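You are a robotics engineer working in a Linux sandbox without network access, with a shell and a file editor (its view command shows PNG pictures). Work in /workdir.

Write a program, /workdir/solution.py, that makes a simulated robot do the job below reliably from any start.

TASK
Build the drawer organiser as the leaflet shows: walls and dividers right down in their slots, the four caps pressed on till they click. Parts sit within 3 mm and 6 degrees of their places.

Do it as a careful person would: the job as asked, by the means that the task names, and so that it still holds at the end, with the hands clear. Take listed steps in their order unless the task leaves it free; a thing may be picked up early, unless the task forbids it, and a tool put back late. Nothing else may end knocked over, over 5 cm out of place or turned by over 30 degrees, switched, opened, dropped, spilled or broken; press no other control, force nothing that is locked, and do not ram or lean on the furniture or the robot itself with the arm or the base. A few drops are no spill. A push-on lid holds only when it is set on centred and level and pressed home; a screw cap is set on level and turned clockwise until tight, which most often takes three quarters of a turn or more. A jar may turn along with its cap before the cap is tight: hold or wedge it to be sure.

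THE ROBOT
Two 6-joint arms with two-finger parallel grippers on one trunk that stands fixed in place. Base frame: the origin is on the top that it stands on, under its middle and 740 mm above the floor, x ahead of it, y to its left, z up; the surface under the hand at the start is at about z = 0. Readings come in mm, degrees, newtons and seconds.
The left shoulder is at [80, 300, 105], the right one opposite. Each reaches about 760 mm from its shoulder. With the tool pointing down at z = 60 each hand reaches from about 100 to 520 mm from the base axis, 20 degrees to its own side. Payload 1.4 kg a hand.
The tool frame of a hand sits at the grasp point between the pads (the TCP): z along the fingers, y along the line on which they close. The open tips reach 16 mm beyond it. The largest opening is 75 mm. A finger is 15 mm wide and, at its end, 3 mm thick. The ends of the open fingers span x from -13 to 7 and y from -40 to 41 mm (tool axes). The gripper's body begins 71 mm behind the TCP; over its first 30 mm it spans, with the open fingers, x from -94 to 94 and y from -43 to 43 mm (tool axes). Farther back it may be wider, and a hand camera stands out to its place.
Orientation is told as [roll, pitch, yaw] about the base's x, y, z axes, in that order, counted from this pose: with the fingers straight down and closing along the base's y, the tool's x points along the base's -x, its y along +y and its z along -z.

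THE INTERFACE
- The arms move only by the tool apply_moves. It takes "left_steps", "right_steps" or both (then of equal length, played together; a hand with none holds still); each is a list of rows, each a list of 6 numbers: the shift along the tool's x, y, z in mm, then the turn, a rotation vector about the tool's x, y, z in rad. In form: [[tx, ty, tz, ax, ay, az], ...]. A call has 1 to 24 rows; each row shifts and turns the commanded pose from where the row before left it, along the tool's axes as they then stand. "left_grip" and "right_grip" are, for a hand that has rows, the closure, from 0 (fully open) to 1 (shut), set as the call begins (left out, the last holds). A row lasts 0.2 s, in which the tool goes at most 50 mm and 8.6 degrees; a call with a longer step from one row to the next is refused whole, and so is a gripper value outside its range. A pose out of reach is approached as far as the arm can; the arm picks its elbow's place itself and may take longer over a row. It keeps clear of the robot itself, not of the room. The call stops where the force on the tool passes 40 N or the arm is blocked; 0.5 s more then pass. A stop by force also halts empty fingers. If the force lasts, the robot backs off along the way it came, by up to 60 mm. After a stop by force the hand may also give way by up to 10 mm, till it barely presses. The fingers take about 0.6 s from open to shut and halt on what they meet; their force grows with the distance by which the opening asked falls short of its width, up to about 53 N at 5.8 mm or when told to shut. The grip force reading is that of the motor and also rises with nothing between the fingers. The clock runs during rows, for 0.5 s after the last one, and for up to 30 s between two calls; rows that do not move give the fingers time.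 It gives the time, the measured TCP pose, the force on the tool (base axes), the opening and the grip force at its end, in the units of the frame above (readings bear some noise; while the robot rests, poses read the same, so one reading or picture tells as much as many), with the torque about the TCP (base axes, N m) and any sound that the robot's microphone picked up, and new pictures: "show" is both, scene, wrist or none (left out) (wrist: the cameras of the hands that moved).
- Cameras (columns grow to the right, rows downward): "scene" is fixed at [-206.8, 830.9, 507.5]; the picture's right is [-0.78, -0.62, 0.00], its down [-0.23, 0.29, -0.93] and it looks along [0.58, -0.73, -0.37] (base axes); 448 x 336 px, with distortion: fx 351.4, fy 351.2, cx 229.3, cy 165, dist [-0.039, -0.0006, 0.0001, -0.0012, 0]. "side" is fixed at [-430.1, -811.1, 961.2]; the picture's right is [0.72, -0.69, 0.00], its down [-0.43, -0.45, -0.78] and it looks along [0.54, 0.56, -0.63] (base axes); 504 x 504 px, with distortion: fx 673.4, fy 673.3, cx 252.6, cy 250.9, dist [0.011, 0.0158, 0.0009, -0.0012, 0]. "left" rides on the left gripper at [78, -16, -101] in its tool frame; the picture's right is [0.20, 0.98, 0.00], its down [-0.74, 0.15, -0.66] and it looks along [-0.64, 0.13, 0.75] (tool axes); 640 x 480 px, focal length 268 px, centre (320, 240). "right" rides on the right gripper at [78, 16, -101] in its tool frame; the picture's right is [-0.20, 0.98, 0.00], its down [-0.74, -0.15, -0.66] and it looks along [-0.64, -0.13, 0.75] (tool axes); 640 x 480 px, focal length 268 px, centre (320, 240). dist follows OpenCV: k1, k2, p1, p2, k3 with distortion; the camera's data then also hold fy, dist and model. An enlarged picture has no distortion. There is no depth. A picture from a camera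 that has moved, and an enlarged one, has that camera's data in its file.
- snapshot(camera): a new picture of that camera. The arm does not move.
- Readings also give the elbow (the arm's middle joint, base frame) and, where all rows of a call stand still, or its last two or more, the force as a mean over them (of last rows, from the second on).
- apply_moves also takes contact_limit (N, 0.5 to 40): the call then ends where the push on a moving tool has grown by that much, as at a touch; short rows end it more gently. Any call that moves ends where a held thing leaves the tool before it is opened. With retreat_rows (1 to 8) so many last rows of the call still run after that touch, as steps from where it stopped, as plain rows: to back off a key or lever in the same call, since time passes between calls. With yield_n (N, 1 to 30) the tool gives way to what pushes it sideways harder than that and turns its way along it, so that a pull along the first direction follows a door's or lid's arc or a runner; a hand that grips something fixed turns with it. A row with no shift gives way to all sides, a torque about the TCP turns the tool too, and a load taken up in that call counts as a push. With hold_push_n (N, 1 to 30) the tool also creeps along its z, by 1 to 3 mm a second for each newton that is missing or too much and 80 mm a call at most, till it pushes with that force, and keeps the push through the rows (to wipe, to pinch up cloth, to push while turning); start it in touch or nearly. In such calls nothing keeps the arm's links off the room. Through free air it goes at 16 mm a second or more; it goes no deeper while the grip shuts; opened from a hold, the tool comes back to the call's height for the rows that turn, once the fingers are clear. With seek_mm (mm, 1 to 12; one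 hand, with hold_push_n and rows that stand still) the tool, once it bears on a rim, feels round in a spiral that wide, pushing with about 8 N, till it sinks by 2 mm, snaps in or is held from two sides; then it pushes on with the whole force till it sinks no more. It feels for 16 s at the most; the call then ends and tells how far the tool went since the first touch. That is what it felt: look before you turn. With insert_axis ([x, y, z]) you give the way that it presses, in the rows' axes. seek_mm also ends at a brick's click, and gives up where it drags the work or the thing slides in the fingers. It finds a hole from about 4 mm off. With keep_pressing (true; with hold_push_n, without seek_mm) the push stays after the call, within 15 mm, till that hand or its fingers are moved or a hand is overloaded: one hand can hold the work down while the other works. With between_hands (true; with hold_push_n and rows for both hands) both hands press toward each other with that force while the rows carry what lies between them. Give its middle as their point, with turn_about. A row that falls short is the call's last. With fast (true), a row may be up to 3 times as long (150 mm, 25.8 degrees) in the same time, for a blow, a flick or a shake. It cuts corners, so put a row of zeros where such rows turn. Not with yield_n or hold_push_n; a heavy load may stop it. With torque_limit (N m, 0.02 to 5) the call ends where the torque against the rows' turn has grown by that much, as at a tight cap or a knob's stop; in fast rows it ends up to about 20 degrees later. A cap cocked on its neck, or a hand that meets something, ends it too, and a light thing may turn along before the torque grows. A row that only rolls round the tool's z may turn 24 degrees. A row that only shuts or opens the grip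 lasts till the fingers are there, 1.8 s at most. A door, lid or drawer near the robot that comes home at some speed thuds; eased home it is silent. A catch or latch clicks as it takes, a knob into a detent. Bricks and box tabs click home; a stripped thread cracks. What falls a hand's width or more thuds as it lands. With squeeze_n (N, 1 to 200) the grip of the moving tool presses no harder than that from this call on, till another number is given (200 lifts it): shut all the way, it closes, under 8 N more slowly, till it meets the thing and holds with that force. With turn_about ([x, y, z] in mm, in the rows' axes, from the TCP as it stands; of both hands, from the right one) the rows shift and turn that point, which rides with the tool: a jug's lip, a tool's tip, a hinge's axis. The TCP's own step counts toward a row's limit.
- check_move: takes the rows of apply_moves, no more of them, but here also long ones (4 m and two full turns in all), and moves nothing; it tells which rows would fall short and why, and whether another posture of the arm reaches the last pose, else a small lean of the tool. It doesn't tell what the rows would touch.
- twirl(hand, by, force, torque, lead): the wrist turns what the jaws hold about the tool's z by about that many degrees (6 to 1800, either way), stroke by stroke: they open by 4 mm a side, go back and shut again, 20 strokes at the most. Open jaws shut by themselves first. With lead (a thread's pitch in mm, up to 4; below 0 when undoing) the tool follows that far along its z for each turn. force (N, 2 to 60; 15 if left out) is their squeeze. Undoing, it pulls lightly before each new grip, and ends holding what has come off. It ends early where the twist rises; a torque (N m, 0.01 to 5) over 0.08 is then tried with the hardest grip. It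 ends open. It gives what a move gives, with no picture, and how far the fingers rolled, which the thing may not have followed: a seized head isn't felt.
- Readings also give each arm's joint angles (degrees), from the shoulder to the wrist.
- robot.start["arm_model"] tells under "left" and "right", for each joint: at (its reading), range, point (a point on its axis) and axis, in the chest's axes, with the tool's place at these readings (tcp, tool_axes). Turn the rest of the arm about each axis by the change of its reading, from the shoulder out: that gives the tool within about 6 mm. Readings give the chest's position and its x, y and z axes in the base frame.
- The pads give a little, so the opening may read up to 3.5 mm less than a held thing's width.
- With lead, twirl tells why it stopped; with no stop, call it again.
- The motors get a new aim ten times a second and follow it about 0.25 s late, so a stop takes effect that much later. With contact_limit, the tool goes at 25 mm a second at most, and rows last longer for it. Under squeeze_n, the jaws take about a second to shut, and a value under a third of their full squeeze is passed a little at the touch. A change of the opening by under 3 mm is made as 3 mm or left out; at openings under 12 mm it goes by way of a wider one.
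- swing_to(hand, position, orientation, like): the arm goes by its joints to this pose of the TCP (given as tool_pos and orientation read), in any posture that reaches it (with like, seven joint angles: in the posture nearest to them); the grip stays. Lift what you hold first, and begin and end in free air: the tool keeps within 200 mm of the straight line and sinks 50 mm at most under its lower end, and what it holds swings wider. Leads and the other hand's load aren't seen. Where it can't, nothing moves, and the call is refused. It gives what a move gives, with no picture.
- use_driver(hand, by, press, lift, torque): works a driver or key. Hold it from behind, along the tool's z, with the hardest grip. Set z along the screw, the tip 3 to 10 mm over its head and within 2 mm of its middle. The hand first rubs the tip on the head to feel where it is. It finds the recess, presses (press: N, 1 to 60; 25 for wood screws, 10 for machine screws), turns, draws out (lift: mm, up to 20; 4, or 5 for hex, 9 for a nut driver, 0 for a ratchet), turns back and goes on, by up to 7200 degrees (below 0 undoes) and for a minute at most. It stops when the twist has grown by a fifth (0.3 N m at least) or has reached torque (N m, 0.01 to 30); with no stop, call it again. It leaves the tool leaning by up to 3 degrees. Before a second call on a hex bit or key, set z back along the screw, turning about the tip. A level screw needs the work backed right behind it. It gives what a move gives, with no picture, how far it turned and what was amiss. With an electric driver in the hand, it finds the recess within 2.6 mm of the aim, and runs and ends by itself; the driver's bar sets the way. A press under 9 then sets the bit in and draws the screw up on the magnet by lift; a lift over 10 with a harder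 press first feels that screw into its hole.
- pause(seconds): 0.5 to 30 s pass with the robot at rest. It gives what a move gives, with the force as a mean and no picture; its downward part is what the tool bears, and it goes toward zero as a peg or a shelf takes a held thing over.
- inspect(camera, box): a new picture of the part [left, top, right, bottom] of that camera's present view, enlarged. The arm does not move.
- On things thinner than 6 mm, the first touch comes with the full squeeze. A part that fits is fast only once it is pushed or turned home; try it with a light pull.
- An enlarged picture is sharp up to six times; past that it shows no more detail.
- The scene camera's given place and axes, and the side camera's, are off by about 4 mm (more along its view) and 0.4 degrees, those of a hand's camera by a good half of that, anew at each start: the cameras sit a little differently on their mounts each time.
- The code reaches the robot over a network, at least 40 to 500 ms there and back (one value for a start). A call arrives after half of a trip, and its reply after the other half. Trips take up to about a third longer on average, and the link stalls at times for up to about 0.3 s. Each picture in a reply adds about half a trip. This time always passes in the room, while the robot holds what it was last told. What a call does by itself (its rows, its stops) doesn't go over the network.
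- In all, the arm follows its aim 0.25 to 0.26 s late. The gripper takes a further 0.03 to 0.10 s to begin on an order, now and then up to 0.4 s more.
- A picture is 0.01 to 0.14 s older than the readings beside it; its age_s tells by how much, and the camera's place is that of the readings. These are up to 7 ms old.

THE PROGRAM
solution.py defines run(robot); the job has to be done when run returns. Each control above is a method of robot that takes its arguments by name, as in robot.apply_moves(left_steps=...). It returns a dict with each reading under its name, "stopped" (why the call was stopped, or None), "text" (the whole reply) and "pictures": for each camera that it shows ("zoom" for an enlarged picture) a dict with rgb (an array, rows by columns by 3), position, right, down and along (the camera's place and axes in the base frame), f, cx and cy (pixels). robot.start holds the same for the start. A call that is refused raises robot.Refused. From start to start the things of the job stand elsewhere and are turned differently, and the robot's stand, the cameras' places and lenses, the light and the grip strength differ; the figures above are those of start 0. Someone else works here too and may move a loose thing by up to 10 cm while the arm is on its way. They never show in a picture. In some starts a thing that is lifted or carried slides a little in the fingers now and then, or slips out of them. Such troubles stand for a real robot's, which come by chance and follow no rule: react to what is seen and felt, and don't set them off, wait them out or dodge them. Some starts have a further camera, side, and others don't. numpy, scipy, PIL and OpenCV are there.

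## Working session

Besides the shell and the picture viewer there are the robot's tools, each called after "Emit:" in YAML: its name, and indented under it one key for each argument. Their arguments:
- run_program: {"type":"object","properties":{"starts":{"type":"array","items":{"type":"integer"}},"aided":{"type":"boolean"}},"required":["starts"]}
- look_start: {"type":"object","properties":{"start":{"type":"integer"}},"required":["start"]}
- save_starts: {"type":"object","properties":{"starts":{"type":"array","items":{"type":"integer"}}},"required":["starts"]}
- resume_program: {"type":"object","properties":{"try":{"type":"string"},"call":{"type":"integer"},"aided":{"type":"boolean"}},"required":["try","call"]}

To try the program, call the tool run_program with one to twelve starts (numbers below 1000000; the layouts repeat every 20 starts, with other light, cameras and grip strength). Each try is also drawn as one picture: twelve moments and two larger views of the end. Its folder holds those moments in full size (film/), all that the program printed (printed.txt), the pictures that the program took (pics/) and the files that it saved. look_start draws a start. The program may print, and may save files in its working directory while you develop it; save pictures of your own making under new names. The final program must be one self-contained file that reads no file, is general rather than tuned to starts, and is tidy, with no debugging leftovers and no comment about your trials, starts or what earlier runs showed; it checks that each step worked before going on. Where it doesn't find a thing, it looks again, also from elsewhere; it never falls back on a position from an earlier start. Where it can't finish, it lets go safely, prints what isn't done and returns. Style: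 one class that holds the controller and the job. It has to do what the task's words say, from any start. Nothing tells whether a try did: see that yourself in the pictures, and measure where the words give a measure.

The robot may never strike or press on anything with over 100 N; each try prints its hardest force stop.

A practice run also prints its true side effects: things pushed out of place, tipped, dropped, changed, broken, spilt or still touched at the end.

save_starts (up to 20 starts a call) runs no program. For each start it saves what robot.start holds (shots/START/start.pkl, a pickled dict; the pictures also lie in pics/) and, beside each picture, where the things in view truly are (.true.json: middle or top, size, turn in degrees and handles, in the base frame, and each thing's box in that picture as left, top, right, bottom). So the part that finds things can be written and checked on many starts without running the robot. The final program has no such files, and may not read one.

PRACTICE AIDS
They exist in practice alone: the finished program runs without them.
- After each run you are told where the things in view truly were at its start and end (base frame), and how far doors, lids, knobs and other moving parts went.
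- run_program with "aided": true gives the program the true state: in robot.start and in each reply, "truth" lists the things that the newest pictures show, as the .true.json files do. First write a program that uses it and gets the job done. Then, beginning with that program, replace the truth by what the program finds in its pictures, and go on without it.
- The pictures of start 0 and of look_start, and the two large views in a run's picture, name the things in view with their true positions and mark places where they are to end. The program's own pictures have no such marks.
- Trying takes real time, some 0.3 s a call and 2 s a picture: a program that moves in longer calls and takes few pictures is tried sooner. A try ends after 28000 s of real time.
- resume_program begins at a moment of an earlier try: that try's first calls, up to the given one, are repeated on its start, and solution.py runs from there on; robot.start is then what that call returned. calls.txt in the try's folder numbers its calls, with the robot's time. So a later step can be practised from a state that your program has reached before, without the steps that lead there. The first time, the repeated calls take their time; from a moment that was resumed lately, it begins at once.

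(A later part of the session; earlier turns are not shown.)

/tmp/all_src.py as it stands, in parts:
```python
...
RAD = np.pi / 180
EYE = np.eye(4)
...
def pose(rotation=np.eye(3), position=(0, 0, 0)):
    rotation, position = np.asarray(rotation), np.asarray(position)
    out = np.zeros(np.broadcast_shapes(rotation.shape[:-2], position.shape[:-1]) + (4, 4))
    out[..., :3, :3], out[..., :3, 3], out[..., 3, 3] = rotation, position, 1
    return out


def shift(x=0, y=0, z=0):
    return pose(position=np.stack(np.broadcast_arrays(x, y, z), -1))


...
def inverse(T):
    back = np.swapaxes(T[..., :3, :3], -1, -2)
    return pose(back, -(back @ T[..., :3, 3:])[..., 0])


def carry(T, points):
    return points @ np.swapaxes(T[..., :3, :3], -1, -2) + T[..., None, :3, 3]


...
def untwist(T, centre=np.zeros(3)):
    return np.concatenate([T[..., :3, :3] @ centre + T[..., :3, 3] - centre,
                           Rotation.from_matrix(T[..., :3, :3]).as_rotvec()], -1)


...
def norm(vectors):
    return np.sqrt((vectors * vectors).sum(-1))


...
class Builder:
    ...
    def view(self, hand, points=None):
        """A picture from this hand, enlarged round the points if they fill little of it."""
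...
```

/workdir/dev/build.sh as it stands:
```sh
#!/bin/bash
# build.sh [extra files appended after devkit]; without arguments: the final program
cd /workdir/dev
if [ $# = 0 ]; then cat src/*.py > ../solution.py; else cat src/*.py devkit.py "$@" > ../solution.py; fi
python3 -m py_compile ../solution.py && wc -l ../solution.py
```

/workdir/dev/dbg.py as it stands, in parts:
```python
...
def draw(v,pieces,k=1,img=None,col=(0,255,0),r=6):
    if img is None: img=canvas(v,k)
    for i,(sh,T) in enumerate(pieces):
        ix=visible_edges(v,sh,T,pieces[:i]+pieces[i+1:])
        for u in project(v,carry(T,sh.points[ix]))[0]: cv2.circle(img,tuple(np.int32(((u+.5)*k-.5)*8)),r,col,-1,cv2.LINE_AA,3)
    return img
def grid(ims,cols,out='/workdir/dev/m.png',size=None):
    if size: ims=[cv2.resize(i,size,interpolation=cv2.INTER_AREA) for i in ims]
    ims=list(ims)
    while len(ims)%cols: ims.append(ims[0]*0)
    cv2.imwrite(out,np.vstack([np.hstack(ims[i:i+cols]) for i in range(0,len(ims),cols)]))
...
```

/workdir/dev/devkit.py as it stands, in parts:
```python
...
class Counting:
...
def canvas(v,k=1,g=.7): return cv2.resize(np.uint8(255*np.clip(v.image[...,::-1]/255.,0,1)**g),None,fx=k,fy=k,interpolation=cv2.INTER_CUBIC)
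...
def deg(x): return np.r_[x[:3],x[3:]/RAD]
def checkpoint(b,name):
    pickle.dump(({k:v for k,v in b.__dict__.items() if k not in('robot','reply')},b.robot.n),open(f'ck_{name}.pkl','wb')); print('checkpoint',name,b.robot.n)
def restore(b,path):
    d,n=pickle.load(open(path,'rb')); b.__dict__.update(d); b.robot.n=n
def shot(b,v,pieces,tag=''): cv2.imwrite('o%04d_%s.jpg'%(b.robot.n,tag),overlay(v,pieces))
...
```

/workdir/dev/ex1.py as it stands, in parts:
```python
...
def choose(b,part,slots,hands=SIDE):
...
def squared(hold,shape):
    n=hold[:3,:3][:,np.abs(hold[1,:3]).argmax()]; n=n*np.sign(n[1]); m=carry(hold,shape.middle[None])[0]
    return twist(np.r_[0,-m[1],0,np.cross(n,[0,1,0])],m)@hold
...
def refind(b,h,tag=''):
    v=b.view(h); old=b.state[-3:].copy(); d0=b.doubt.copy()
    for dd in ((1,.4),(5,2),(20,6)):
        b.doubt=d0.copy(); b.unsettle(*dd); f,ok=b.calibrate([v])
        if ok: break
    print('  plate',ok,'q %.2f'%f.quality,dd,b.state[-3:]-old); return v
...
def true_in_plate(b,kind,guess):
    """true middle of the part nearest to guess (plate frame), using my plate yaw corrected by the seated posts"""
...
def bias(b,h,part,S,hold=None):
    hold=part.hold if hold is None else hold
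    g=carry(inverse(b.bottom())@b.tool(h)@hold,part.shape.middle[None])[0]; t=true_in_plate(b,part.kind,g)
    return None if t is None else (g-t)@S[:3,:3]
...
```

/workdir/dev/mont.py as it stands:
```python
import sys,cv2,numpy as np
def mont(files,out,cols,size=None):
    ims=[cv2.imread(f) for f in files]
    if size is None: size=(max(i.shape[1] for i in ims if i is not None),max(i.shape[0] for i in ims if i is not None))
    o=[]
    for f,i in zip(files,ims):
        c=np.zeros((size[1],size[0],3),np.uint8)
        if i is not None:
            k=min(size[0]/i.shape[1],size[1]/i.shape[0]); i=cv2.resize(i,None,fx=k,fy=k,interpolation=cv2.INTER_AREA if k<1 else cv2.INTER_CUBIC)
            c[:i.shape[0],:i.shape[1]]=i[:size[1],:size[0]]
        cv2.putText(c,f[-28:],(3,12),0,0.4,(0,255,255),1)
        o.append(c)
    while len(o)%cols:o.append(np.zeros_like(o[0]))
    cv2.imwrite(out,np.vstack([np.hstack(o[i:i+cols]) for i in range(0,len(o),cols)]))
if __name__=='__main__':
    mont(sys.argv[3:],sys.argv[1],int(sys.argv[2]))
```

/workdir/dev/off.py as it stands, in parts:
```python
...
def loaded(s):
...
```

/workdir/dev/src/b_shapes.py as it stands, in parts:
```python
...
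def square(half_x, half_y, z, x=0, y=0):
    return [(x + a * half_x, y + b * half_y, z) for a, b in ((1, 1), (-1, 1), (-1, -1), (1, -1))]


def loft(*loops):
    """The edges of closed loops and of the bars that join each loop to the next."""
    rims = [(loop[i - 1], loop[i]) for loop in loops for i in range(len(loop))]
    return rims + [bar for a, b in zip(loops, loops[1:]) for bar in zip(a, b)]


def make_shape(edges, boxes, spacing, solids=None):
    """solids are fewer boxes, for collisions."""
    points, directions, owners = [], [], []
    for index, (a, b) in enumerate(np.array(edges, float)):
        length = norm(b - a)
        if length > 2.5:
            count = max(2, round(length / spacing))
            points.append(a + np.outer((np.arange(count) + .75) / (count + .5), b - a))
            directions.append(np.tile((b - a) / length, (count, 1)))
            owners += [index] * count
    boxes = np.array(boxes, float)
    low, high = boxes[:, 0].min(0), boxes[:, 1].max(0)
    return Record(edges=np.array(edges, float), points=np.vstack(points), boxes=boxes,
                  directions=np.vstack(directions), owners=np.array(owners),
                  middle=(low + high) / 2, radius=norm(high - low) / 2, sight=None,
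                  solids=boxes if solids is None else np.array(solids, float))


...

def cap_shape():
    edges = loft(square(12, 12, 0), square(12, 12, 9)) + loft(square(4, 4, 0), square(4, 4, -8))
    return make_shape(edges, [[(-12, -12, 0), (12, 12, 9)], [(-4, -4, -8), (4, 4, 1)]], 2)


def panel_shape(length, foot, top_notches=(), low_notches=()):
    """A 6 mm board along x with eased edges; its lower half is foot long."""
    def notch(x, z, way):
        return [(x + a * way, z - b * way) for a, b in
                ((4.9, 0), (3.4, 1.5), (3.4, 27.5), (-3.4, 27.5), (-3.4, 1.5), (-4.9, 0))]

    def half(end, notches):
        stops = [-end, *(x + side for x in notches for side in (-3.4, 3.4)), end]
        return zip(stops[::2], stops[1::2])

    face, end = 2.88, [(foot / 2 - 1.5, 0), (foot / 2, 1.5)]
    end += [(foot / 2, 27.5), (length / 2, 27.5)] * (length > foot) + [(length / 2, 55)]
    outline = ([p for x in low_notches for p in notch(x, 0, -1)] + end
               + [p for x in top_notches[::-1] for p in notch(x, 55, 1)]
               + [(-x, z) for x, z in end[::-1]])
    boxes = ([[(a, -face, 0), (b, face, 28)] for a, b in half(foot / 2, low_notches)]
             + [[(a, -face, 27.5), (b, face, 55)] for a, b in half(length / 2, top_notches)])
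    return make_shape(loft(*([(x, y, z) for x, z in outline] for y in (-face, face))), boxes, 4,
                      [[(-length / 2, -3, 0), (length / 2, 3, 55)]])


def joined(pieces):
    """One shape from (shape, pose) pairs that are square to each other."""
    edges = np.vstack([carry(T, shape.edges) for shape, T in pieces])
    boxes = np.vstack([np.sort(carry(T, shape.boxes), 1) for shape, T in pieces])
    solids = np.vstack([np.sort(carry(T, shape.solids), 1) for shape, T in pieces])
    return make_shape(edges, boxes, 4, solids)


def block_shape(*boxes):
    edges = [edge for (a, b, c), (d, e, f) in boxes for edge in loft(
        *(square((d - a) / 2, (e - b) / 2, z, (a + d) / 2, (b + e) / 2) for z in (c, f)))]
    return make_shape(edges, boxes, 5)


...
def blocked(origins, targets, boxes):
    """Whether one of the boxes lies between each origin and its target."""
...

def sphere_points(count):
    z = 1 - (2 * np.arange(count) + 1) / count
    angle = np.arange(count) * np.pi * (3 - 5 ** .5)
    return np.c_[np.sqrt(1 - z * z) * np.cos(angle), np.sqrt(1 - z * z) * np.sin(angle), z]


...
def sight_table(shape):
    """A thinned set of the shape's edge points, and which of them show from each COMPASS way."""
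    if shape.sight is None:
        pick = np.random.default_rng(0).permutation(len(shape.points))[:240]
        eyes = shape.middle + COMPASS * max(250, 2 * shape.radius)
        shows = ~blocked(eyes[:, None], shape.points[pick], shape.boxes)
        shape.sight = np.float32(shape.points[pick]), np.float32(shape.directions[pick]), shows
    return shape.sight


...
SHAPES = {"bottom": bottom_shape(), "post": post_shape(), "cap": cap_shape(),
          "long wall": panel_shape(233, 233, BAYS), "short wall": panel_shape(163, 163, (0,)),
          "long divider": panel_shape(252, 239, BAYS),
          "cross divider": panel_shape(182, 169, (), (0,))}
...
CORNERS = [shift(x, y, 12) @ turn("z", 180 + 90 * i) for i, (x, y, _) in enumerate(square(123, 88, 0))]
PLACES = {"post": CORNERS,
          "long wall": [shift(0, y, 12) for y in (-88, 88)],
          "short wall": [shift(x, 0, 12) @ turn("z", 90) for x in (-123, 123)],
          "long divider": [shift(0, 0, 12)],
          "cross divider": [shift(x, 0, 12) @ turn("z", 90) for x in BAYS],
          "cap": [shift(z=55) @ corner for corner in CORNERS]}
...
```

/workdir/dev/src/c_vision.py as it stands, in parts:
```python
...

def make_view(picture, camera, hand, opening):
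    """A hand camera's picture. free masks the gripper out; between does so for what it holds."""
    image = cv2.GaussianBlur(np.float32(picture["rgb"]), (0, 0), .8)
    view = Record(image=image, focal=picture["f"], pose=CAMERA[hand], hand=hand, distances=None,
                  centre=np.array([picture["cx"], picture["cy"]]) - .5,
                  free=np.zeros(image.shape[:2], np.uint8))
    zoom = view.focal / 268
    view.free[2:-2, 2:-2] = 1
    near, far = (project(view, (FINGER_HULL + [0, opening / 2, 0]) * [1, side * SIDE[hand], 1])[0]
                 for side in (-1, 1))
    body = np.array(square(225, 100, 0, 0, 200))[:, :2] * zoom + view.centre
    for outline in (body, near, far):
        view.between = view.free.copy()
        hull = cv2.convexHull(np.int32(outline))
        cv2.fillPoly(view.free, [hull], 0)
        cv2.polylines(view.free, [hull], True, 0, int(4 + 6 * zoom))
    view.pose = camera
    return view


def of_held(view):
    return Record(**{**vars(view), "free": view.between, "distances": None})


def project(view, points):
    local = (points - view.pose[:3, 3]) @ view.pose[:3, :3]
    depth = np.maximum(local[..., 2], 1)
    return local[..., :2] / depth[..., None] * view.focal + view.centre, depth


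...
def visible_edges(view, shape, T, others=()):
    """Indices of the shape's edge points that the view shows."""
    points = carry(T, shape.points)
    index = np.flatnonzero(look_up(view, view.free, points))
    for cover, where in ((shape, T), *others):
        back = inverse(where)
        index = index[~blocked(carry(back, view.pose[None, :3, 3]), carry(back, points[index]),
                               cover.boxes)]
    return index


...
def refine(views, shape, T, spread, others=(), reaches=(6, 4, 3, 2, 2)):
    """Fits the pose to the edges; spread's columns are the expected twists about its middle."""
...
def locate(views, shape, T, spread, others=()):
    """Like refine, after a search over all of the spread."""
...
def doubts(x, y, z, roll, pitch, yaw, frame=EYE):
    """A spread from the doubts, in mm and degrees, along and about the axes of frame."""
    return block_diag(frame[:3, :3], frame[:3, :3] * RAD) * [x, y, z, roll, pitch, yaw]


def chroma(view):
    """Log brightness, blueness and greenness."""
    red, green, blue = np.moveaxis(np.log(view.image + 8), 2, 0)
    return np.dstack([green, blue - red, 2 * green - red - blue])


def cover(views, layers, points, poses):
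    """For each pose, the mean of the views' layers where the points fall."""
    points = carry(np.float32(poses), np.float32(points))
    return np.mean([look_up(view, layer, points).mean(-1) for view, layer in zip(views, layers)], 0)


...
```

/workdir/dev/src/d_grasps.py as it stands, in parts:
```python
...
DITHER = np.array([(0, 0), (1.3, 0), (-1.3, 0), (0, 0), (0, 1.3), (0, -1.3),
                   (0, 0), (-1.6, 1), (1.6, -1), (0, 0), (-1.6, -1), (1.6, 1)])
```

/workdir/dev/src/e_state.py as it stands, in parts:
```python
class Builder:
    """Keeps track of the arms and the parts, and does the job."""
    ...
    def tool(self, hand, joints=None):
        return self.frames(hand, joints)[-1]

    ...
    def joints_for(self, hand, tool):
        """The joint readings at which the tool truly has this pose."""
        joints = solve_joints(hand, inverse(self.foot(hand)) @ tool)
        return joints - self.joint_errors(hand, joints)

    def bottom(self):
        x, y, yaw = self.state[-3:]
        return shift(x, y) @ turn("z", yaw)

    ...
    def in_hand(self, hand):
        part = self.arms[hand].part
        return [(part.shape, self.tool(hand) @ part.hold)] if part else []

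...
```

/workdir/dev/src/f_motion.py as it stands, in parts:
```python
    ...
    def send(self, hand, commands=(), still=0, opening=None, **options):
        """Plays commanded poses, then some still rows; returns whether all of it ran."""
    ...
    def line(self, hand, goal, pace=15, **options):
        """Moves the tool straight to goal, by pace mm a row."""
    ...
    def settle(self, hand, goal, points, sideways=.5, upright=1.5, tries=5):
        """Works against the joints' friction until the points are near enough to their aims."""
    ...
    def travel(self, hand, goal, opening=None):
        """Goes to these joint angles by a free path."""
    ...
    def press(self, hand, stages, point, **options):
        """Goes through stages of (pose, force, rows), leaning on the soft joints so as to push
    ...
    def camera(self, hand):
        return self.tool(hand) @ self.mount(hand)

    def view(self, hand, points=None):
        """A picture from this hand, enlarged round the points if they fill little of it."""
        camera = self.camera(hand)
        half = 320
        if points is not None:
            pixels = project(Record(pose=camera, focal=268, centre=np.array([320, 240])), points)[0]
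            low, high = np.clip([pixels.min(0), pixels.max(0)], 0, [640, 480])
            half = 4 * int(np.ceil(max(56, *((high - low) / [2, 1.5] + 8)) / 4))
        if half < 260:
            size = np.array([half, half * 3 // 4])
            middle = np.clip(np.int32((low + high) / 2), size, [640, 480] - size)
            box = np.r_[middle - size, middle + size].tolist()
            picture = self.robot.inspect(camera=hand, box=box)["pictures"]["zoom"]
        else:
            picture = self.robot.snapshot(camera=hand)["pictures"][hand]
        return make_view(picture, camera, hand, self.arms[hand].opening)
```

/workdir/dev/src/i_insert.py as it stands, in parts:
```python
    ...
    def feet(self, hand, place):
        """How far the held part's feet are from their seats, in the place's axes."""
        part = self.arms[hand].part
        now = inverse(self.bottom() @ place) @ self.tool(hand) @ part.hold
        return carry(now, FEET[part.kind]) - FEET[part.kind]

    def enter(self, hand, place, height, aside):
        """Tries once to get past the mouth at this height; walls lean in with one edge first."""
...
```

View /workdir/dev/m.png

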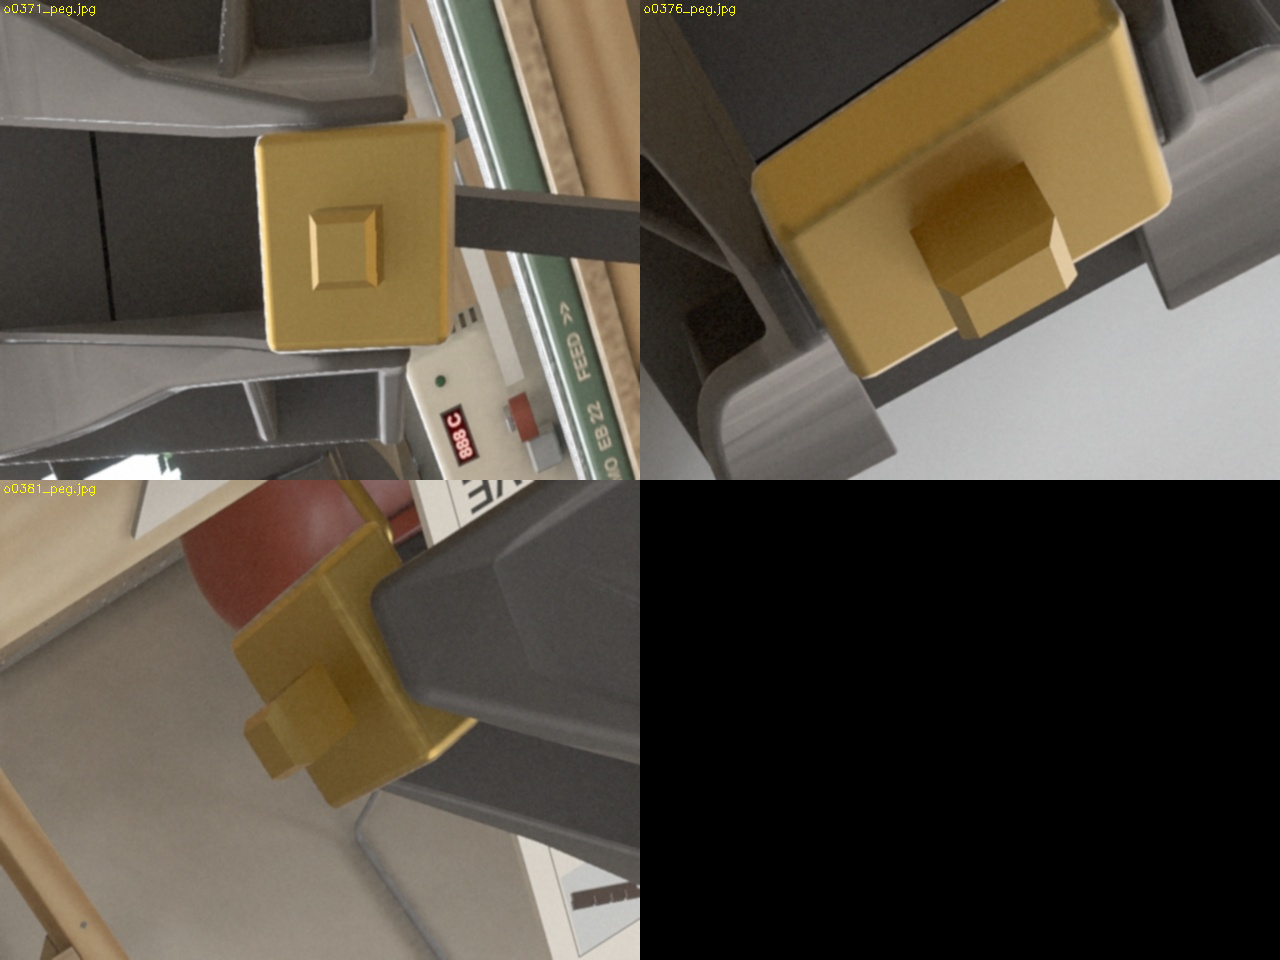

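```bash
cd /workdir/dev; python3 - <<'EOF'
p='src/b_shapes.py'; s=open(p).read()
s=s.replace('''def make_shape(edges, boxes, spacing, solids=None):
    """solids are fewer boxes, for collisions."""''','''def make_shape(edges, boxes, spacing, solids=None, normals=None):
    """solids are fewer boxes, for collisions. An edge with a normal lies on a rounded surface
    and shows only where that is seen edge on."""''')
s=s.replace('''    boxes = np.array(boxes, float)
    low, high''','''    boxes = np.array(boxes, float)
    normals = np.zeros((len(edges), 3)) if normals is None else np.array(normals)
    low, high''')
s=s.replace('''owners=np.array(owners),
''','''owners=np.array(owners), normals=normals[owners],
''')
i=s.index('def cap_shape'); j=s.index('def panel_shape')
s=s[:i]+'''def cap_shape(r=1.2, tip=3.1, taper=2):
    edges = loft(square(4, 4, 0), square(4, 4, taper - 8), square(tip, tip, -8))
    normals = [np.zeros(3)] * len(edges)
    for a, b in np.array(loft(square(12 - r, 12 - r, r), square(12 - r, 12 - r, 9 - r))):
        first, second = (np.sign(a - [0, 0, 4.5]) * np.eye(3))[a == b]
        for angle in np.radians([9, 33, 57, 81]):
            normals.append(np.cos(angle) * first + np.sin(angle) * second)
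            edges.append((a + r * normals[-1], b + r * normals[-1]))
    return make_shape(edges, [[(-11.6, -11.6, .4), (11.6, 11.6, 8.6)], [(-4, -4, taper - 8), (4, 4, 1)],
                              [(-tip, -tip, -8), (tip, tip, 0)]], 3,
                      [[(-12, -12, 0), (12, 12, 9)], [(-4, -4, -8), (4, 4, 0)]], normals)


'''+s[j:]
s=s.replace('''def sphere_points(count):''','''def in_sight(shape, index, eyes):
    """Whether these edge points show from the eyes, given in the shape's frame."""
    rays = shape.points[index] - eyes
    return ((np.abs((rays * shape.normals[index]).sum(-1)) < .21 * norm(rays))
            & ~blocked(eyes, shape.points[index], shape.boxes))


def sphere_points(count):''')
s=s.replace('''        shows = ~blocked(eyes[:, None], shape.points[pick], shape.boxes)
''','''        shows = in_sight(shape, pick, eyes[:, None])
''')
open(p,'w').write(s)
p='src/c_vision.py'; s=open(p).read()
s=s.replace('''    for cover, where in ((shape, T), *others):
        back = inverse(where)
        index = index[~blocked(carry(back, view.pose[None, :3, 3]), carry(back, points[index]),
                               cover.boxes)]
''','''    eye = view.pose[None, :3, 3]
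    index = index[in_sight(shape, index, carry(inverse(T), eye))]
    for other, where in others:
        back = inverse(where)
        index = index[~blocked(carry(back, eye), carry(back, points[index]), other.boxes)]
''')
open(p,'w').write(s)
EOF
cat > t.py <<'EOF'
from dbg import *
D=[pickle.load(open(f,'rb')) for f in sorted(glob.glob('/workdir/runs/024_start7/peg*.pkl'))]
ims=[];Ts=[]
for v,C in D:
    f=locate([v],SHAPES['cap'],C,doubts(4,4,4,4,4,4)); Ts.append(f.pose); e=untwist(inverse(C)@f.pose); e[3:]/=RAD; print(f.quality,e); ims.append(draw(v,[(SHAPES['cap'],f.pose)],r=10))
for r,tip,taper in [(r,3.1,2) for r in (.6,.9,1.2,1.5,1.8)]+[(1.2,t,2) for t in (2.6,2.8,3,3.2,3.4)]+[(1.2,3,t) for t in (1,1.5,2,2.5)]:
    sh=cap_shape(r,tip,taper); print(r,tip,taper,['%.2f'%refine([v],sh,T,doubts(2,2,2,2,2,2)).quality for (v,C),T in zip(D,Ts)])
grid(ims,2)
EOF
export OMP_NUM_THREADS=1 OPENBLAS_NUM_THREADS=1; python3 t.py
```

```text
0.5638344 [-3.41 -0.66  4.78 -5.05  2.92 -0.8 ]
0.6245271 [-5.41 -2.18  1.95 -1.53 -0.03 -0.47]
0.683167 [-2.37 -2.29  5.36  0.2  -4.37 -0.59]
0.6 3.1 2 ['0.50', '0.53', '0.61']
0.9 3.1 2 ['0.52', '0.51', '0.69']
1.2 3.1 2 ['0.54', '0.62', '0.71']
1.5 3.1 2 ['0.60', '0.60', '0.68']
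1.8 3.1 2 ['0.58', '0.61', '0.71']
1.2 2.6 2 ['0.52', '0.51', '0.55']
1.2 2.8 2 ['0.50', '0.52', '0.62']
1.2 3 2 ['0.54', '0.59', '0.70']
1.2 3.2 2 ['0.59', '0.58', '0.68']
1.2 3.4 2 ['0.55', '0.56', '0.62']
1.2 3 1 ['0.58', '0.62', '0.71']
1.2 3 1.5 ['0.55', '0.61', '0.68']
1.2 3 2 ['0.54', '0.59', '0.70']
1.2 3 2.5 ['0.51', '0.52', '0.61']
```

View /workdir/dev/m.png

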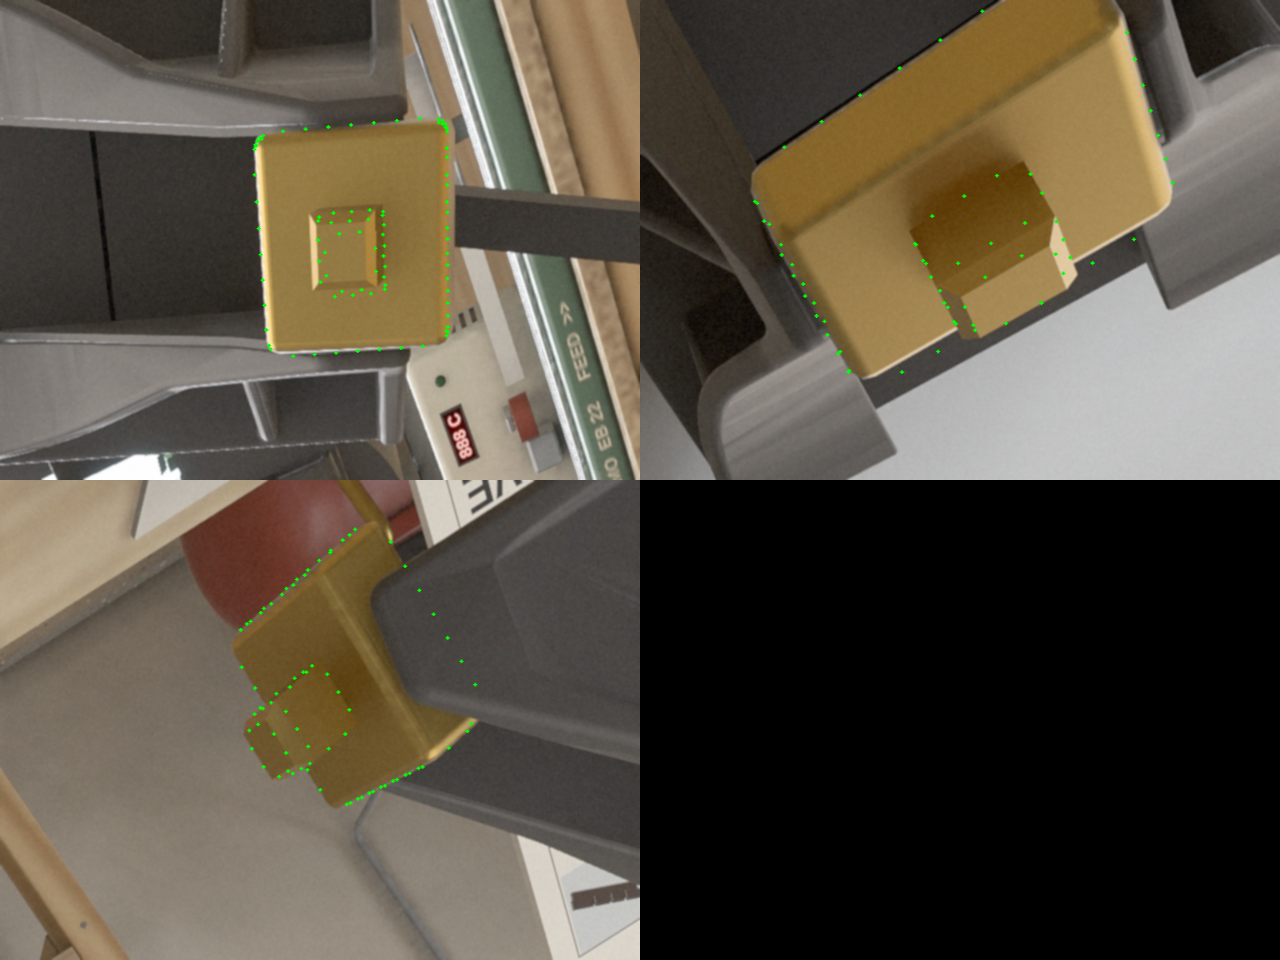

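```bash
cd /workdir/dev; cat > t.py <<'EOF'
from off import *
ims=[]
def gold(v):
    c=chroma(v); return c[...,2]-.5*c[...,1]
for s in (20,23,26,29,32,35):
    b,V,tr=loaded(s); caps=[T for k,T,t in tr if k=='cap']
    # table level
    v=V[2]; g=gold(v); base=np.median(g[v.free>0])
    v=V[3]; g=gold(v)-base
    ims+=[canvas(v),cv2.applyColorMap(np.uint8(np.clip(g/1.0,0,1)*255),cv2.COLORMAP_JET)]; print(s,base,v.focal)
grid(ims,4,size=(400,300))
EOF
export OMP_NUM_THREADS=1 OPENBLAS_NUM_THREADS=1; python3 t.py
```

```text
20 0.22518408 442.1
23 0.29276717 443.6
26 0.16199112 430.2
29 0.286426 443.2
32 0.24549603 467.8
35 0.22564411 444.3
```

View /workdir/dev/m.png

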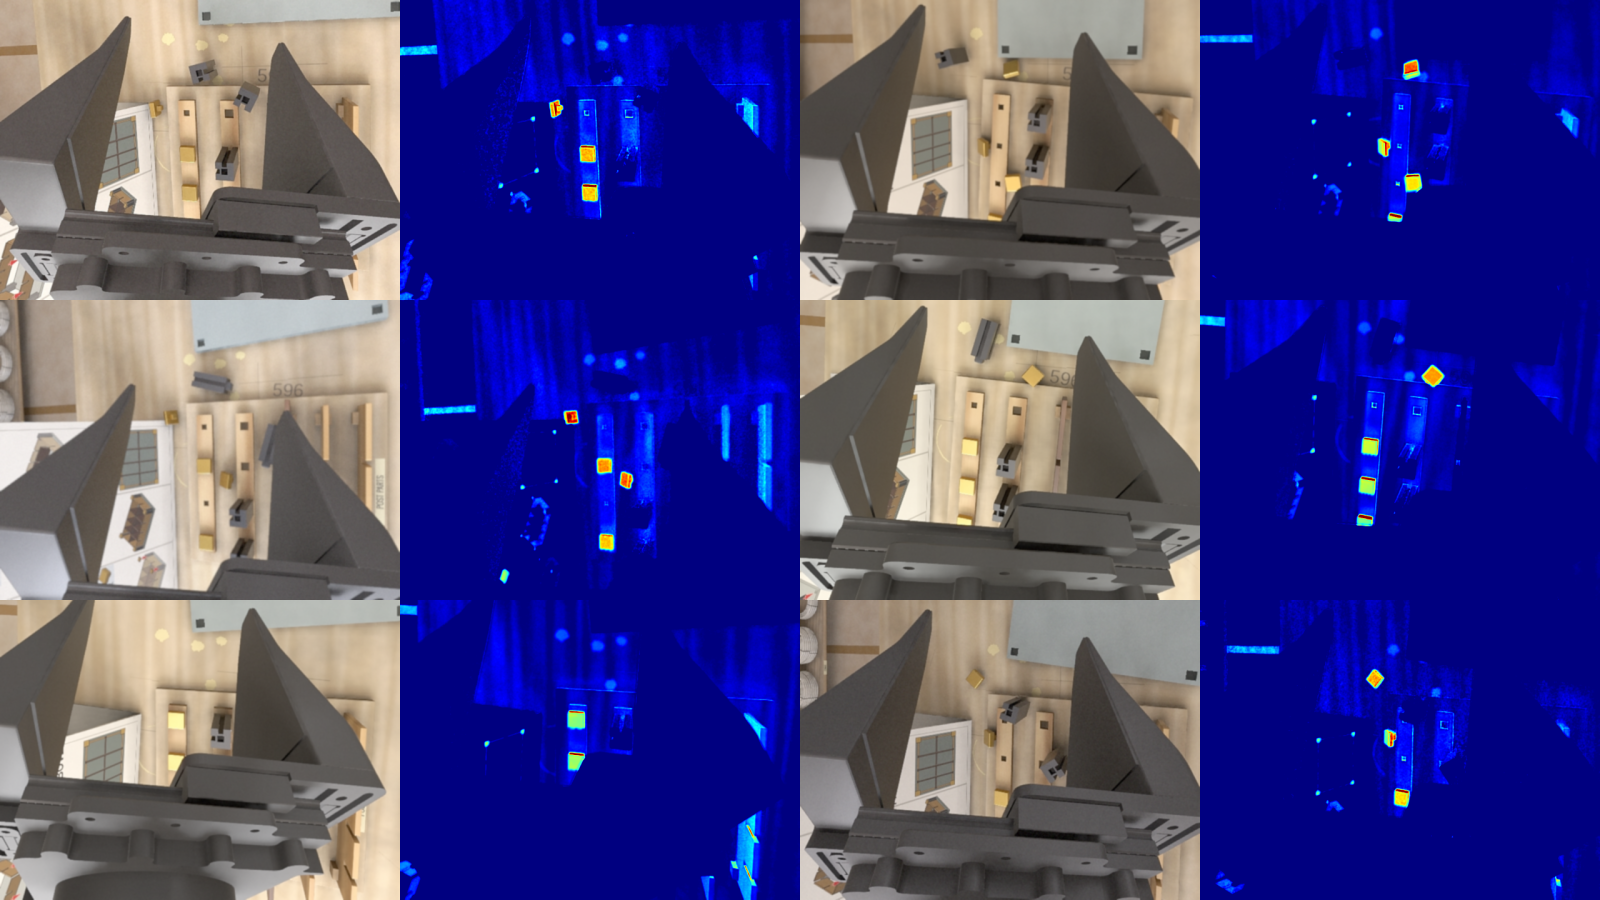

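```bash
cd /workdir/dev; python3 - <<'EOF'
p='src/b_shapes.py'; s=open(p).read()
s=s.replace('''    """solids are fewer boxes, for collisions. An edge with a normal lies on a rounded surface
    and shows only where that is seen edge on."""''','''    """solids are fewer boxes, for collisions. A rounded shape, whose edges have normals, is
    matched by its outline alone."""''')
s=s.replace('''    rays = shape.points[index] - eyes
    return ((np.abs((rays * shape.normals[index]).sum(-1)) < .21 * norm(rays))
            & ~blocked(eyes, shape.points[index], shape.boxes))''','''    rays = shape.points[index] - eyes
    facing, along = (np.abs((rays * axis[index]).sum(-1)) / norm(rays)
                     for axis in (shape.normals, shape.directions))
    return ((facing < .21) & (along < .97)
            & ~blocked(eyes, eyes + rays * (2 if shape.normals.any() else 1), shape.boxes))''')
s=s.replace("def cap_shape(r=1.2, tip=3.1, taper=2):","def cap_shape(r=1.4, tip=3.1, taper=1.5):")
s=s.replace("pick = np.random.default_rng(0).permutation(len(shape.points))[:240]","pick = np.random.default_rng(0).permutation(len(shape.points))[:400 if shape.normals.any() else 240]")
open(p,'w').write(s)
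p='src/c_vision.py'; s=open(p).read()
s=s.replace('''def cover(views''','''def goldness(view):
    _, blue, green = np.moveaxis(chroma(view) - view.tint, 2, 0)
    return np.float32(np.clip((green - blue / 2 - .15) / .45, 0, 1))


def showing(view, kind):
    """The view in which this kind is matched: caps are glossy, so only their colour is used."""
    if kind != "cap":
        return view
    return Record(**{**vars(view), "image": np.dstack([100 + 20 * goldness(view)] * 3), "distances": None})


def cover(views''')
s=s.replace('''def make_view(picture, camera, hand, opening):
    """A hand camera's picture. free masks the gripper out; between does so for what it holds."""''','''def make_view(picture, camera, hand, opening, tint=None):
    """A hand camera's picture. free masks the gripper out; between does so for what it holds.
    tint is the table's chroma in this camera."""''')
s=s.replace('''hand=hand, distances=None,
                  centre''','''hand=hand, distances=None, tint=tint,
                  centre''')
open(p,'w').write(s)
p='src/f_motion.py'; s=open(p).read()
s=s.replace('''            pixels = project(Record(pose=camera, focal=268, centre=np.array([320, 240])), points)[0]
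''','''            pixels, depth = project(Record(pose=camera, focal=268, centre=np.array([320, 240])), points)
            sharpest = max(56, 19000 / depth.min())
''').replace("max(56, *((high - low) / [2, 1.5] + 8))","max(sharpest, *((high - low) / [2, 1.5] + 8))")
s=s.replace("return make_view(picture, camera, hand, self.arms[hand].opening)","return make_view(picture, camera, hand, self.arms[hand].opening, self.arms[hand].tint)")
open(p,'w').write(s)
EOF
cat > t.py <<'EOF'
from dbg import *
import json
rgb=cv2.imread(sorted(glob.glob('/workdir/runs/023_start7/pics/*left.png'))[-1])[...,::-1]
v=make_view(dict(rgb=rgb,f=268,cx=320,cy=240),EYE,'left',24); print(np.median(chroma(v)[20:200,400:600].reshape(-1,3),0))
rgb=cv2.imread('/workdir/runs/020_start7/pics/227_right.png')[...,::-1]
v=make_view(dict(rgb=rgb,f=268,cx=320,cy=240),EYE,'left',24); print(np.median(chroma(v)[v.free>0],0))
EOF
python3 t.py
cat >> ex1.py <<'EOF'
def take_cap(b,h,part,g):
    sh=part.shape; V=[]
    for off in (shift(y=-70,z=-75),shift(z=-35)):
        assert b.travel(h,b.joints_for(h,part.pose@g@off),opening=44); V.append(showing(b.view(h,carry(part.pose,sh.points)),'cap'))
    for vs in (V[:1],V[1:],V):
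        f=locate(vs,sh,part.pose,doubts(3,3,3,3,3,3)); print('take q %.2f'%f.quality,f.pose[:3,3],deg(untwist(f.pose@inverse(part.pose)))[3:])
    part.pose=f.pose; shot(b,V[1],[(sh,f.pose)],'take')
    G=part.pose@g; b.line(h,G,pace=10); ok=b.settle(h,G,np.array([[0,0,10.]]),1,1)
    T0=b.tool(h); b.send(h,still=6,opening=0); print('  width',b.arms[h].opening,'moved',deg(untwist(inverse(T0)@b.tool(h))))
    part.hold=squared(inverse(b.tool(h))@part.pose,sh); part.state='held'; b.arms[h].part=part
    b.line(h,shift(z=35)@b.tool(h),pace=8,still=1); cap_hold(b,h,part)
def cap_hold(b,h,part):
    T=b.tool(h); sh=part.shape; v=showing(of_held(b.view(h,carry(T@part.hold,sh.points))),'cap')
    for S in (doubts(4,.5,4,.5,4,.5,T),doubts(1,.5,1,.5,1,.5,T)):
        f=locate([v],sh,T@part.hold,S); new=inverse(T)@f.pose; print('  hold q %.2f n %d'%(f.quality,f.count),deg(untwist(new@inverse(part.hold),part.hold[:3,3])),'off square',deg(untwist(new@inverse(squared(new,sh))))[[1,3,5]])
    shot(b,v,[(sh,f.pose)],'hold'); part.hold=new
EOF
cat > ex2run.py <<'EOF'
def run(robot):
    b=Builder(Counting(robot)); restore(b,'/workdir/runs/023_start7/ck_cd.pkl')
    for p in b.parts: p.shape=SHAPES[p.kind]
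    b.placed=[(SHAPES['bottom'],EYE)]+[(p.shape,p.place) for p in b.parts if p.state=='placed']; b.assembly=joined(b.placed)
    b.fixtures=[(block_shape(*sh.boxes),T) for sh,T in b.fixtures]
    for a in b.arms.values(): a.tint=np.array([5.2,-.3,.08])
    part=[p for p in b.parts if p.kind=='cap'][2]; _,h,g,S,i=choose(b,part,list(enumerate(PLACES['cap'])))
    take_cap(b,h,part,g); b.S=S
    assert b.travel(h,b.joints_for(h,b.bottom()@S@shift(z=35)@inverse(part.hold))); refind(b,h); cap_hold(b,h,part); print('bias',bias(b,h,part,S))
    P=b.bottom()@CORNERS[i]; v=b.view(h,carry(P,np.array([[0,0,55.]]))); f=locate([v],SHAPES['post'],P,doubts(.7,.7,.2,1,1,1.5),[(sh,b.bottom()@Q) for sh,Q in b.placed if sh is not SHAPES['post']]+b.in_hand(h))
    shot(b,v,[(SHAPES['post'],f.pose)],'post'); print('post',f.quality,f.count,deg(untwist(inverse(b.bottom()@S)@f.pose@shift(z=55)@inverse(CORNERS[i]@shift(z=55))@S)))
    checkpoint(b,'cap')
    for a in DITHER:
        r=b.enter(h,S,8,a); z=b.feet(h,S)[0,2]; print(a,z)
        if z<5.5: break
    checkpoint(b,'capin'); pt=carry(part.hold,np.zeros((1,3)))[0]
    for F in (5,10,15,20,25,30):
        b.press(h,[(b.bottom()@S@inverse(part.hold),F,3)],pt); print(F,b.feet(h,S).ravel(),b.reply[h+'_force'])
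    cap_hold(b,h,part)
EOF
./build.sh ex1.py ex2run.py
```

```text
[ 4.96 -0.34  0.09]
[ 4.83 -0.37  0.08]
1239 ../solution.py
```

Emit:
resume_program:
  try: "023_start7"
  call: 350
  aided: true

```text
start 7: the program ran to its end; ended at 638 s after 27 calls; force stops 0; side effects: insert cap2 is still touched; picture: runs/025_start7/film.png
truly, at the start (base frame, mm): organiser bottom middle [440.0, 56.0, 6.0], turned 89.0 degrees; corner post middle [405.0, 448.0, 41.0], turned -90.0 degrees; corner post middle [405.0, 386.0, 41.0], turned -90.0 degrees; corner post middle [405.0, 324.0, 41.0], turned -90.0 degrees; corner post middle [405.0, 262.0, 41.0], turned -90.0 degrees; long organiser wall middle [248.0, 355.0, 37.0], turned -90.0 degrees; short organiser wall middle [333.0, -158.0, 37.0], turned 12.0 degrees; long organiser wall middle [294.0, 355.0, 37.0], turned -90.0 degrees; short organiser wall middle [343.0, -205.0, 37.0], turned 12.0 degrees; long divider middle [340.0, 355.0, 37.0], turned -90.0 degrees; cross divider middle [352.0, -252.0, 37.0], turned 12.0 degrees; cross divider middle [362.0, -299.0, 37.0], turned 12.0 degrees; cross divider middle [372.0, -346.0, 37.0], turned 12.0 degrees; post cap middle [451.0, 465.0, 18.0], turned 60.0 degrees; post cap middle [500.0, 370.0, 18.0], turned -62.0 degrees; post cap middle [470.0, 324.0, 19.0], turned -90.0 degrees
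truly, at the end (base frame, mm): organiser bottom middle [440.0, 56.0, 6.0], turned 89.0 degrees; corner post middle [526.0, -69.0, 36.0], turned 89.0 degrees; corner post middle [530.0, 177.0, 35.0], turned 179.0 degrees; corner post middle [354.0, 181.0, 35.0], turned -91.0 degrees; corner post middle [350.0, -65.0, 35.0], turned -1.0 degrees; long organiser wall middle [528.0, 54.0, 40.0], turned -91.0 degrees; short organiser wall middle [442.0, 179.0, 39.0], turned -1.0 degrees; long organiser wall middle [352.0, 57.0, 39.0], turned -91.0 degrees; short organiser wall middle [437.0, -67.0, 40.0], turned -1.0 degrees; long divider middle [439.0, 56.0, 40.0], turned -91.0 degrees; cross divider middle [438.0, 10.0, 40.0], turned -1.0 degrees; cross divider middle [440.0, 126.0, 39.0], turned -1.0 degrees; cross divider middle [439.0, 72.0, 40.0], turned -1.0 degrees; post cap middle [452.0, 466.0, 18.0], turned 60.0 degrees; post cap middle [501.0, 370.0, 18.0], turned -62.0 degrees; post cap middle [354.0, 179.0, 76.0], turned 89.0 degrees
take q 0.88 [463.44 318.81  16.29] [-0.46  0.67 -0.43]
take q 0.91 [463.17 319.52  15.99] [ 0.89 -1.95 -0.04]
take q 0.67 [463.09 319.02  17.33] [-0.69 -0.52 -0.39]
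  width 23.0 moved [ 0.27  0.47 -1.52 -0.31 -0.01 -0.09]
  hold q 0.86 n 28 [-1.32  0.44  0.63  0.42 -1.52  0.57] off square [0.6  0.41 0.58]
  hold q 0.91 n 30 [-0.72  0.38  0.05 -0.94  0.11  0.9 ] off square [ 0.15 -0.94  0.9 ]
  plate True q 0.88 (1, 0.4) [ 0.64 -0.76 -0.26]
  hold q 0.88 n 28 [-0.18  0.26  0.88 -0.17  3.95 -0.27] off square [ 0.41 -1.04  0.69]
  hold q 0.88 n 35 [-0.96  0.32  1.68  1.64  1.61 -0.11] off square [1.04 0.74 0.79]
bias [ 0.71 -0.39 -3.25]
post 0.79585856 100 [ 0.03 -0.07  0.01  0.33  0.13  0.55]
checkpoint cap 368
    over [-0.1 -0.  11.5]
    in 370 [-1.8  0.7  5. ]
[0. 0.] 5.046813784031479
checkpoint capin 370
5 [-0.81  1.11  4.15] [0.4, 1.8, 9.6]
10 [-0.42  1.5   3.38] [-1.6, 1.1, 12.9]
15 [0.7  1.22 2.85] [-2.4, 0.4, 17.3]
20 [0.73 1.51 2.27] [-0.8, 0.9, 22.8]
25 [ 1.31  3.64 -2.33] [-0.5, 1.0, 24.7]
30 [ 1.89  4.57 -2.9 ] [-1.2, 1.0, 26.7]
  hold q 0.86 n 30 [ 0.21 -0.01 -0.16 -0.08  0.98 -0.17] off square [0.99 0.67 0.61]
  hold q 0.84 n 30 [-0.12 -0.01  0.13  0.56 -1.02  0.09] off square [1.22 1.28 0.9 ]
```

```bash
cd /workdir/runs/025_start7; ls; python3 ../../dev/mont.py ../../dev/m.png 3 o*take.jpg o*hold.jpg o*post.jpg
```

```text
calls.txt
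ck_cap.pkl
ck_capin.pkl
film
film.png
log.txt
o0357_take.jpg
o0363_hold.jpg
o0367_hold.jpg
o0368_post.jpg
o0377_hold.jpg
pics
printed.txt
solution.py
```

View /workdir/dev/m.png

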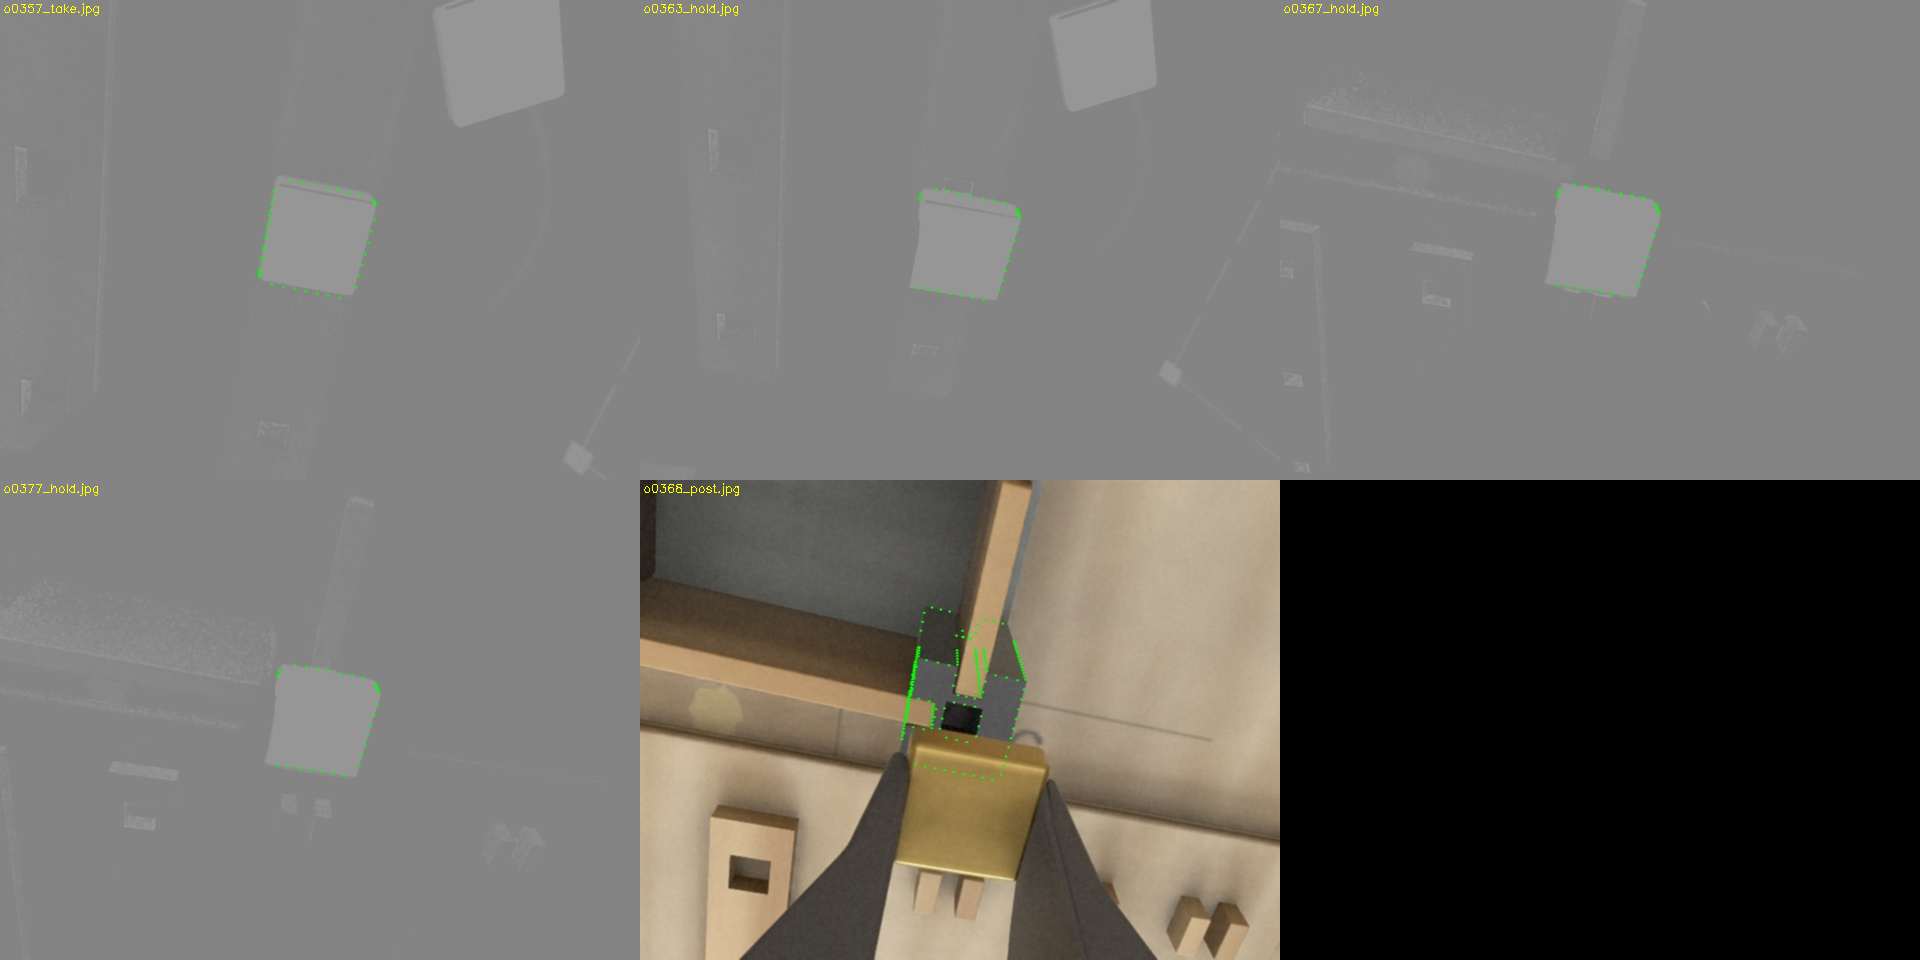

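```bash
cd /workdir/dev
python3 - <<'EOF'
p='src/b_shapes.py'; s=open(p).read()
s=s.replace("edges.append((a + r * normals[-1], b + r * normals[-1]))","edges.append((a + (r - .15) * normals[-1], b + (r - .15) * normals[-1]))")
s=s.replace("[(-11.6, -11.6, .4), (11.6, 11.6, 8.6)]","[(-11.4, -11.4, .6), (11.4, 11.4, 8.4)]")
open(p,'w').write(s)
p='src/c_vision.py'; s=open(p).read()
s=s.replace("    return np.float32(np.clip((green - blue / 2 - .15) / .45, 0, 1))","    gold = np.float32(np.clip((green - blue / 2 - .15) / .45, 0, 1))\n    return cv2.morphologyEx(gold, cv2.MORPH_CLOSE, cv2.getStructuringElement(cv2.MORPH_ELLIPSE, (7, 7)))")
open(p,'w').write(s)
s=open('ex1.py').read()
s=s.replace("for S in (doubts(4,.5,4,.5,4,.5,T),doubts(1,.5,1,.5,1,.5,T)):","for S in (doubts(4,.5,4,.5,4,.5,T),doubts(.4,.4,.4,.3,.4,.3,T)):")
open('ex1.py','w').write(s)
s=open('ex2run.py').read()
s=s.replace("print(a,z)","b.view(h); print(a,z,'true',true_in_plate(b,'cap',S[:3,3])-S[:3,3]-[0,0,.5]); z=true_in_plate(b,'cap',S[:3,3])[2]-67.5").replace("if z<5.5: break","if z<7.2: break")
s=s.replace("print(F,b.feet(h,S).ravel(),b.reply[h+'_force'])","b.view(h); print(F,b.feet(h,S).ravel(),b.reply[h+'_force'],true_in_plate(b,'cap',S[:3,3])-S[:3,3]-[0,0,.5])")
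open('ex2run.py','w').write(s)
EOF
./build.sh ex1.py ex2run.py
```

```text
1240 ../solution.py
```

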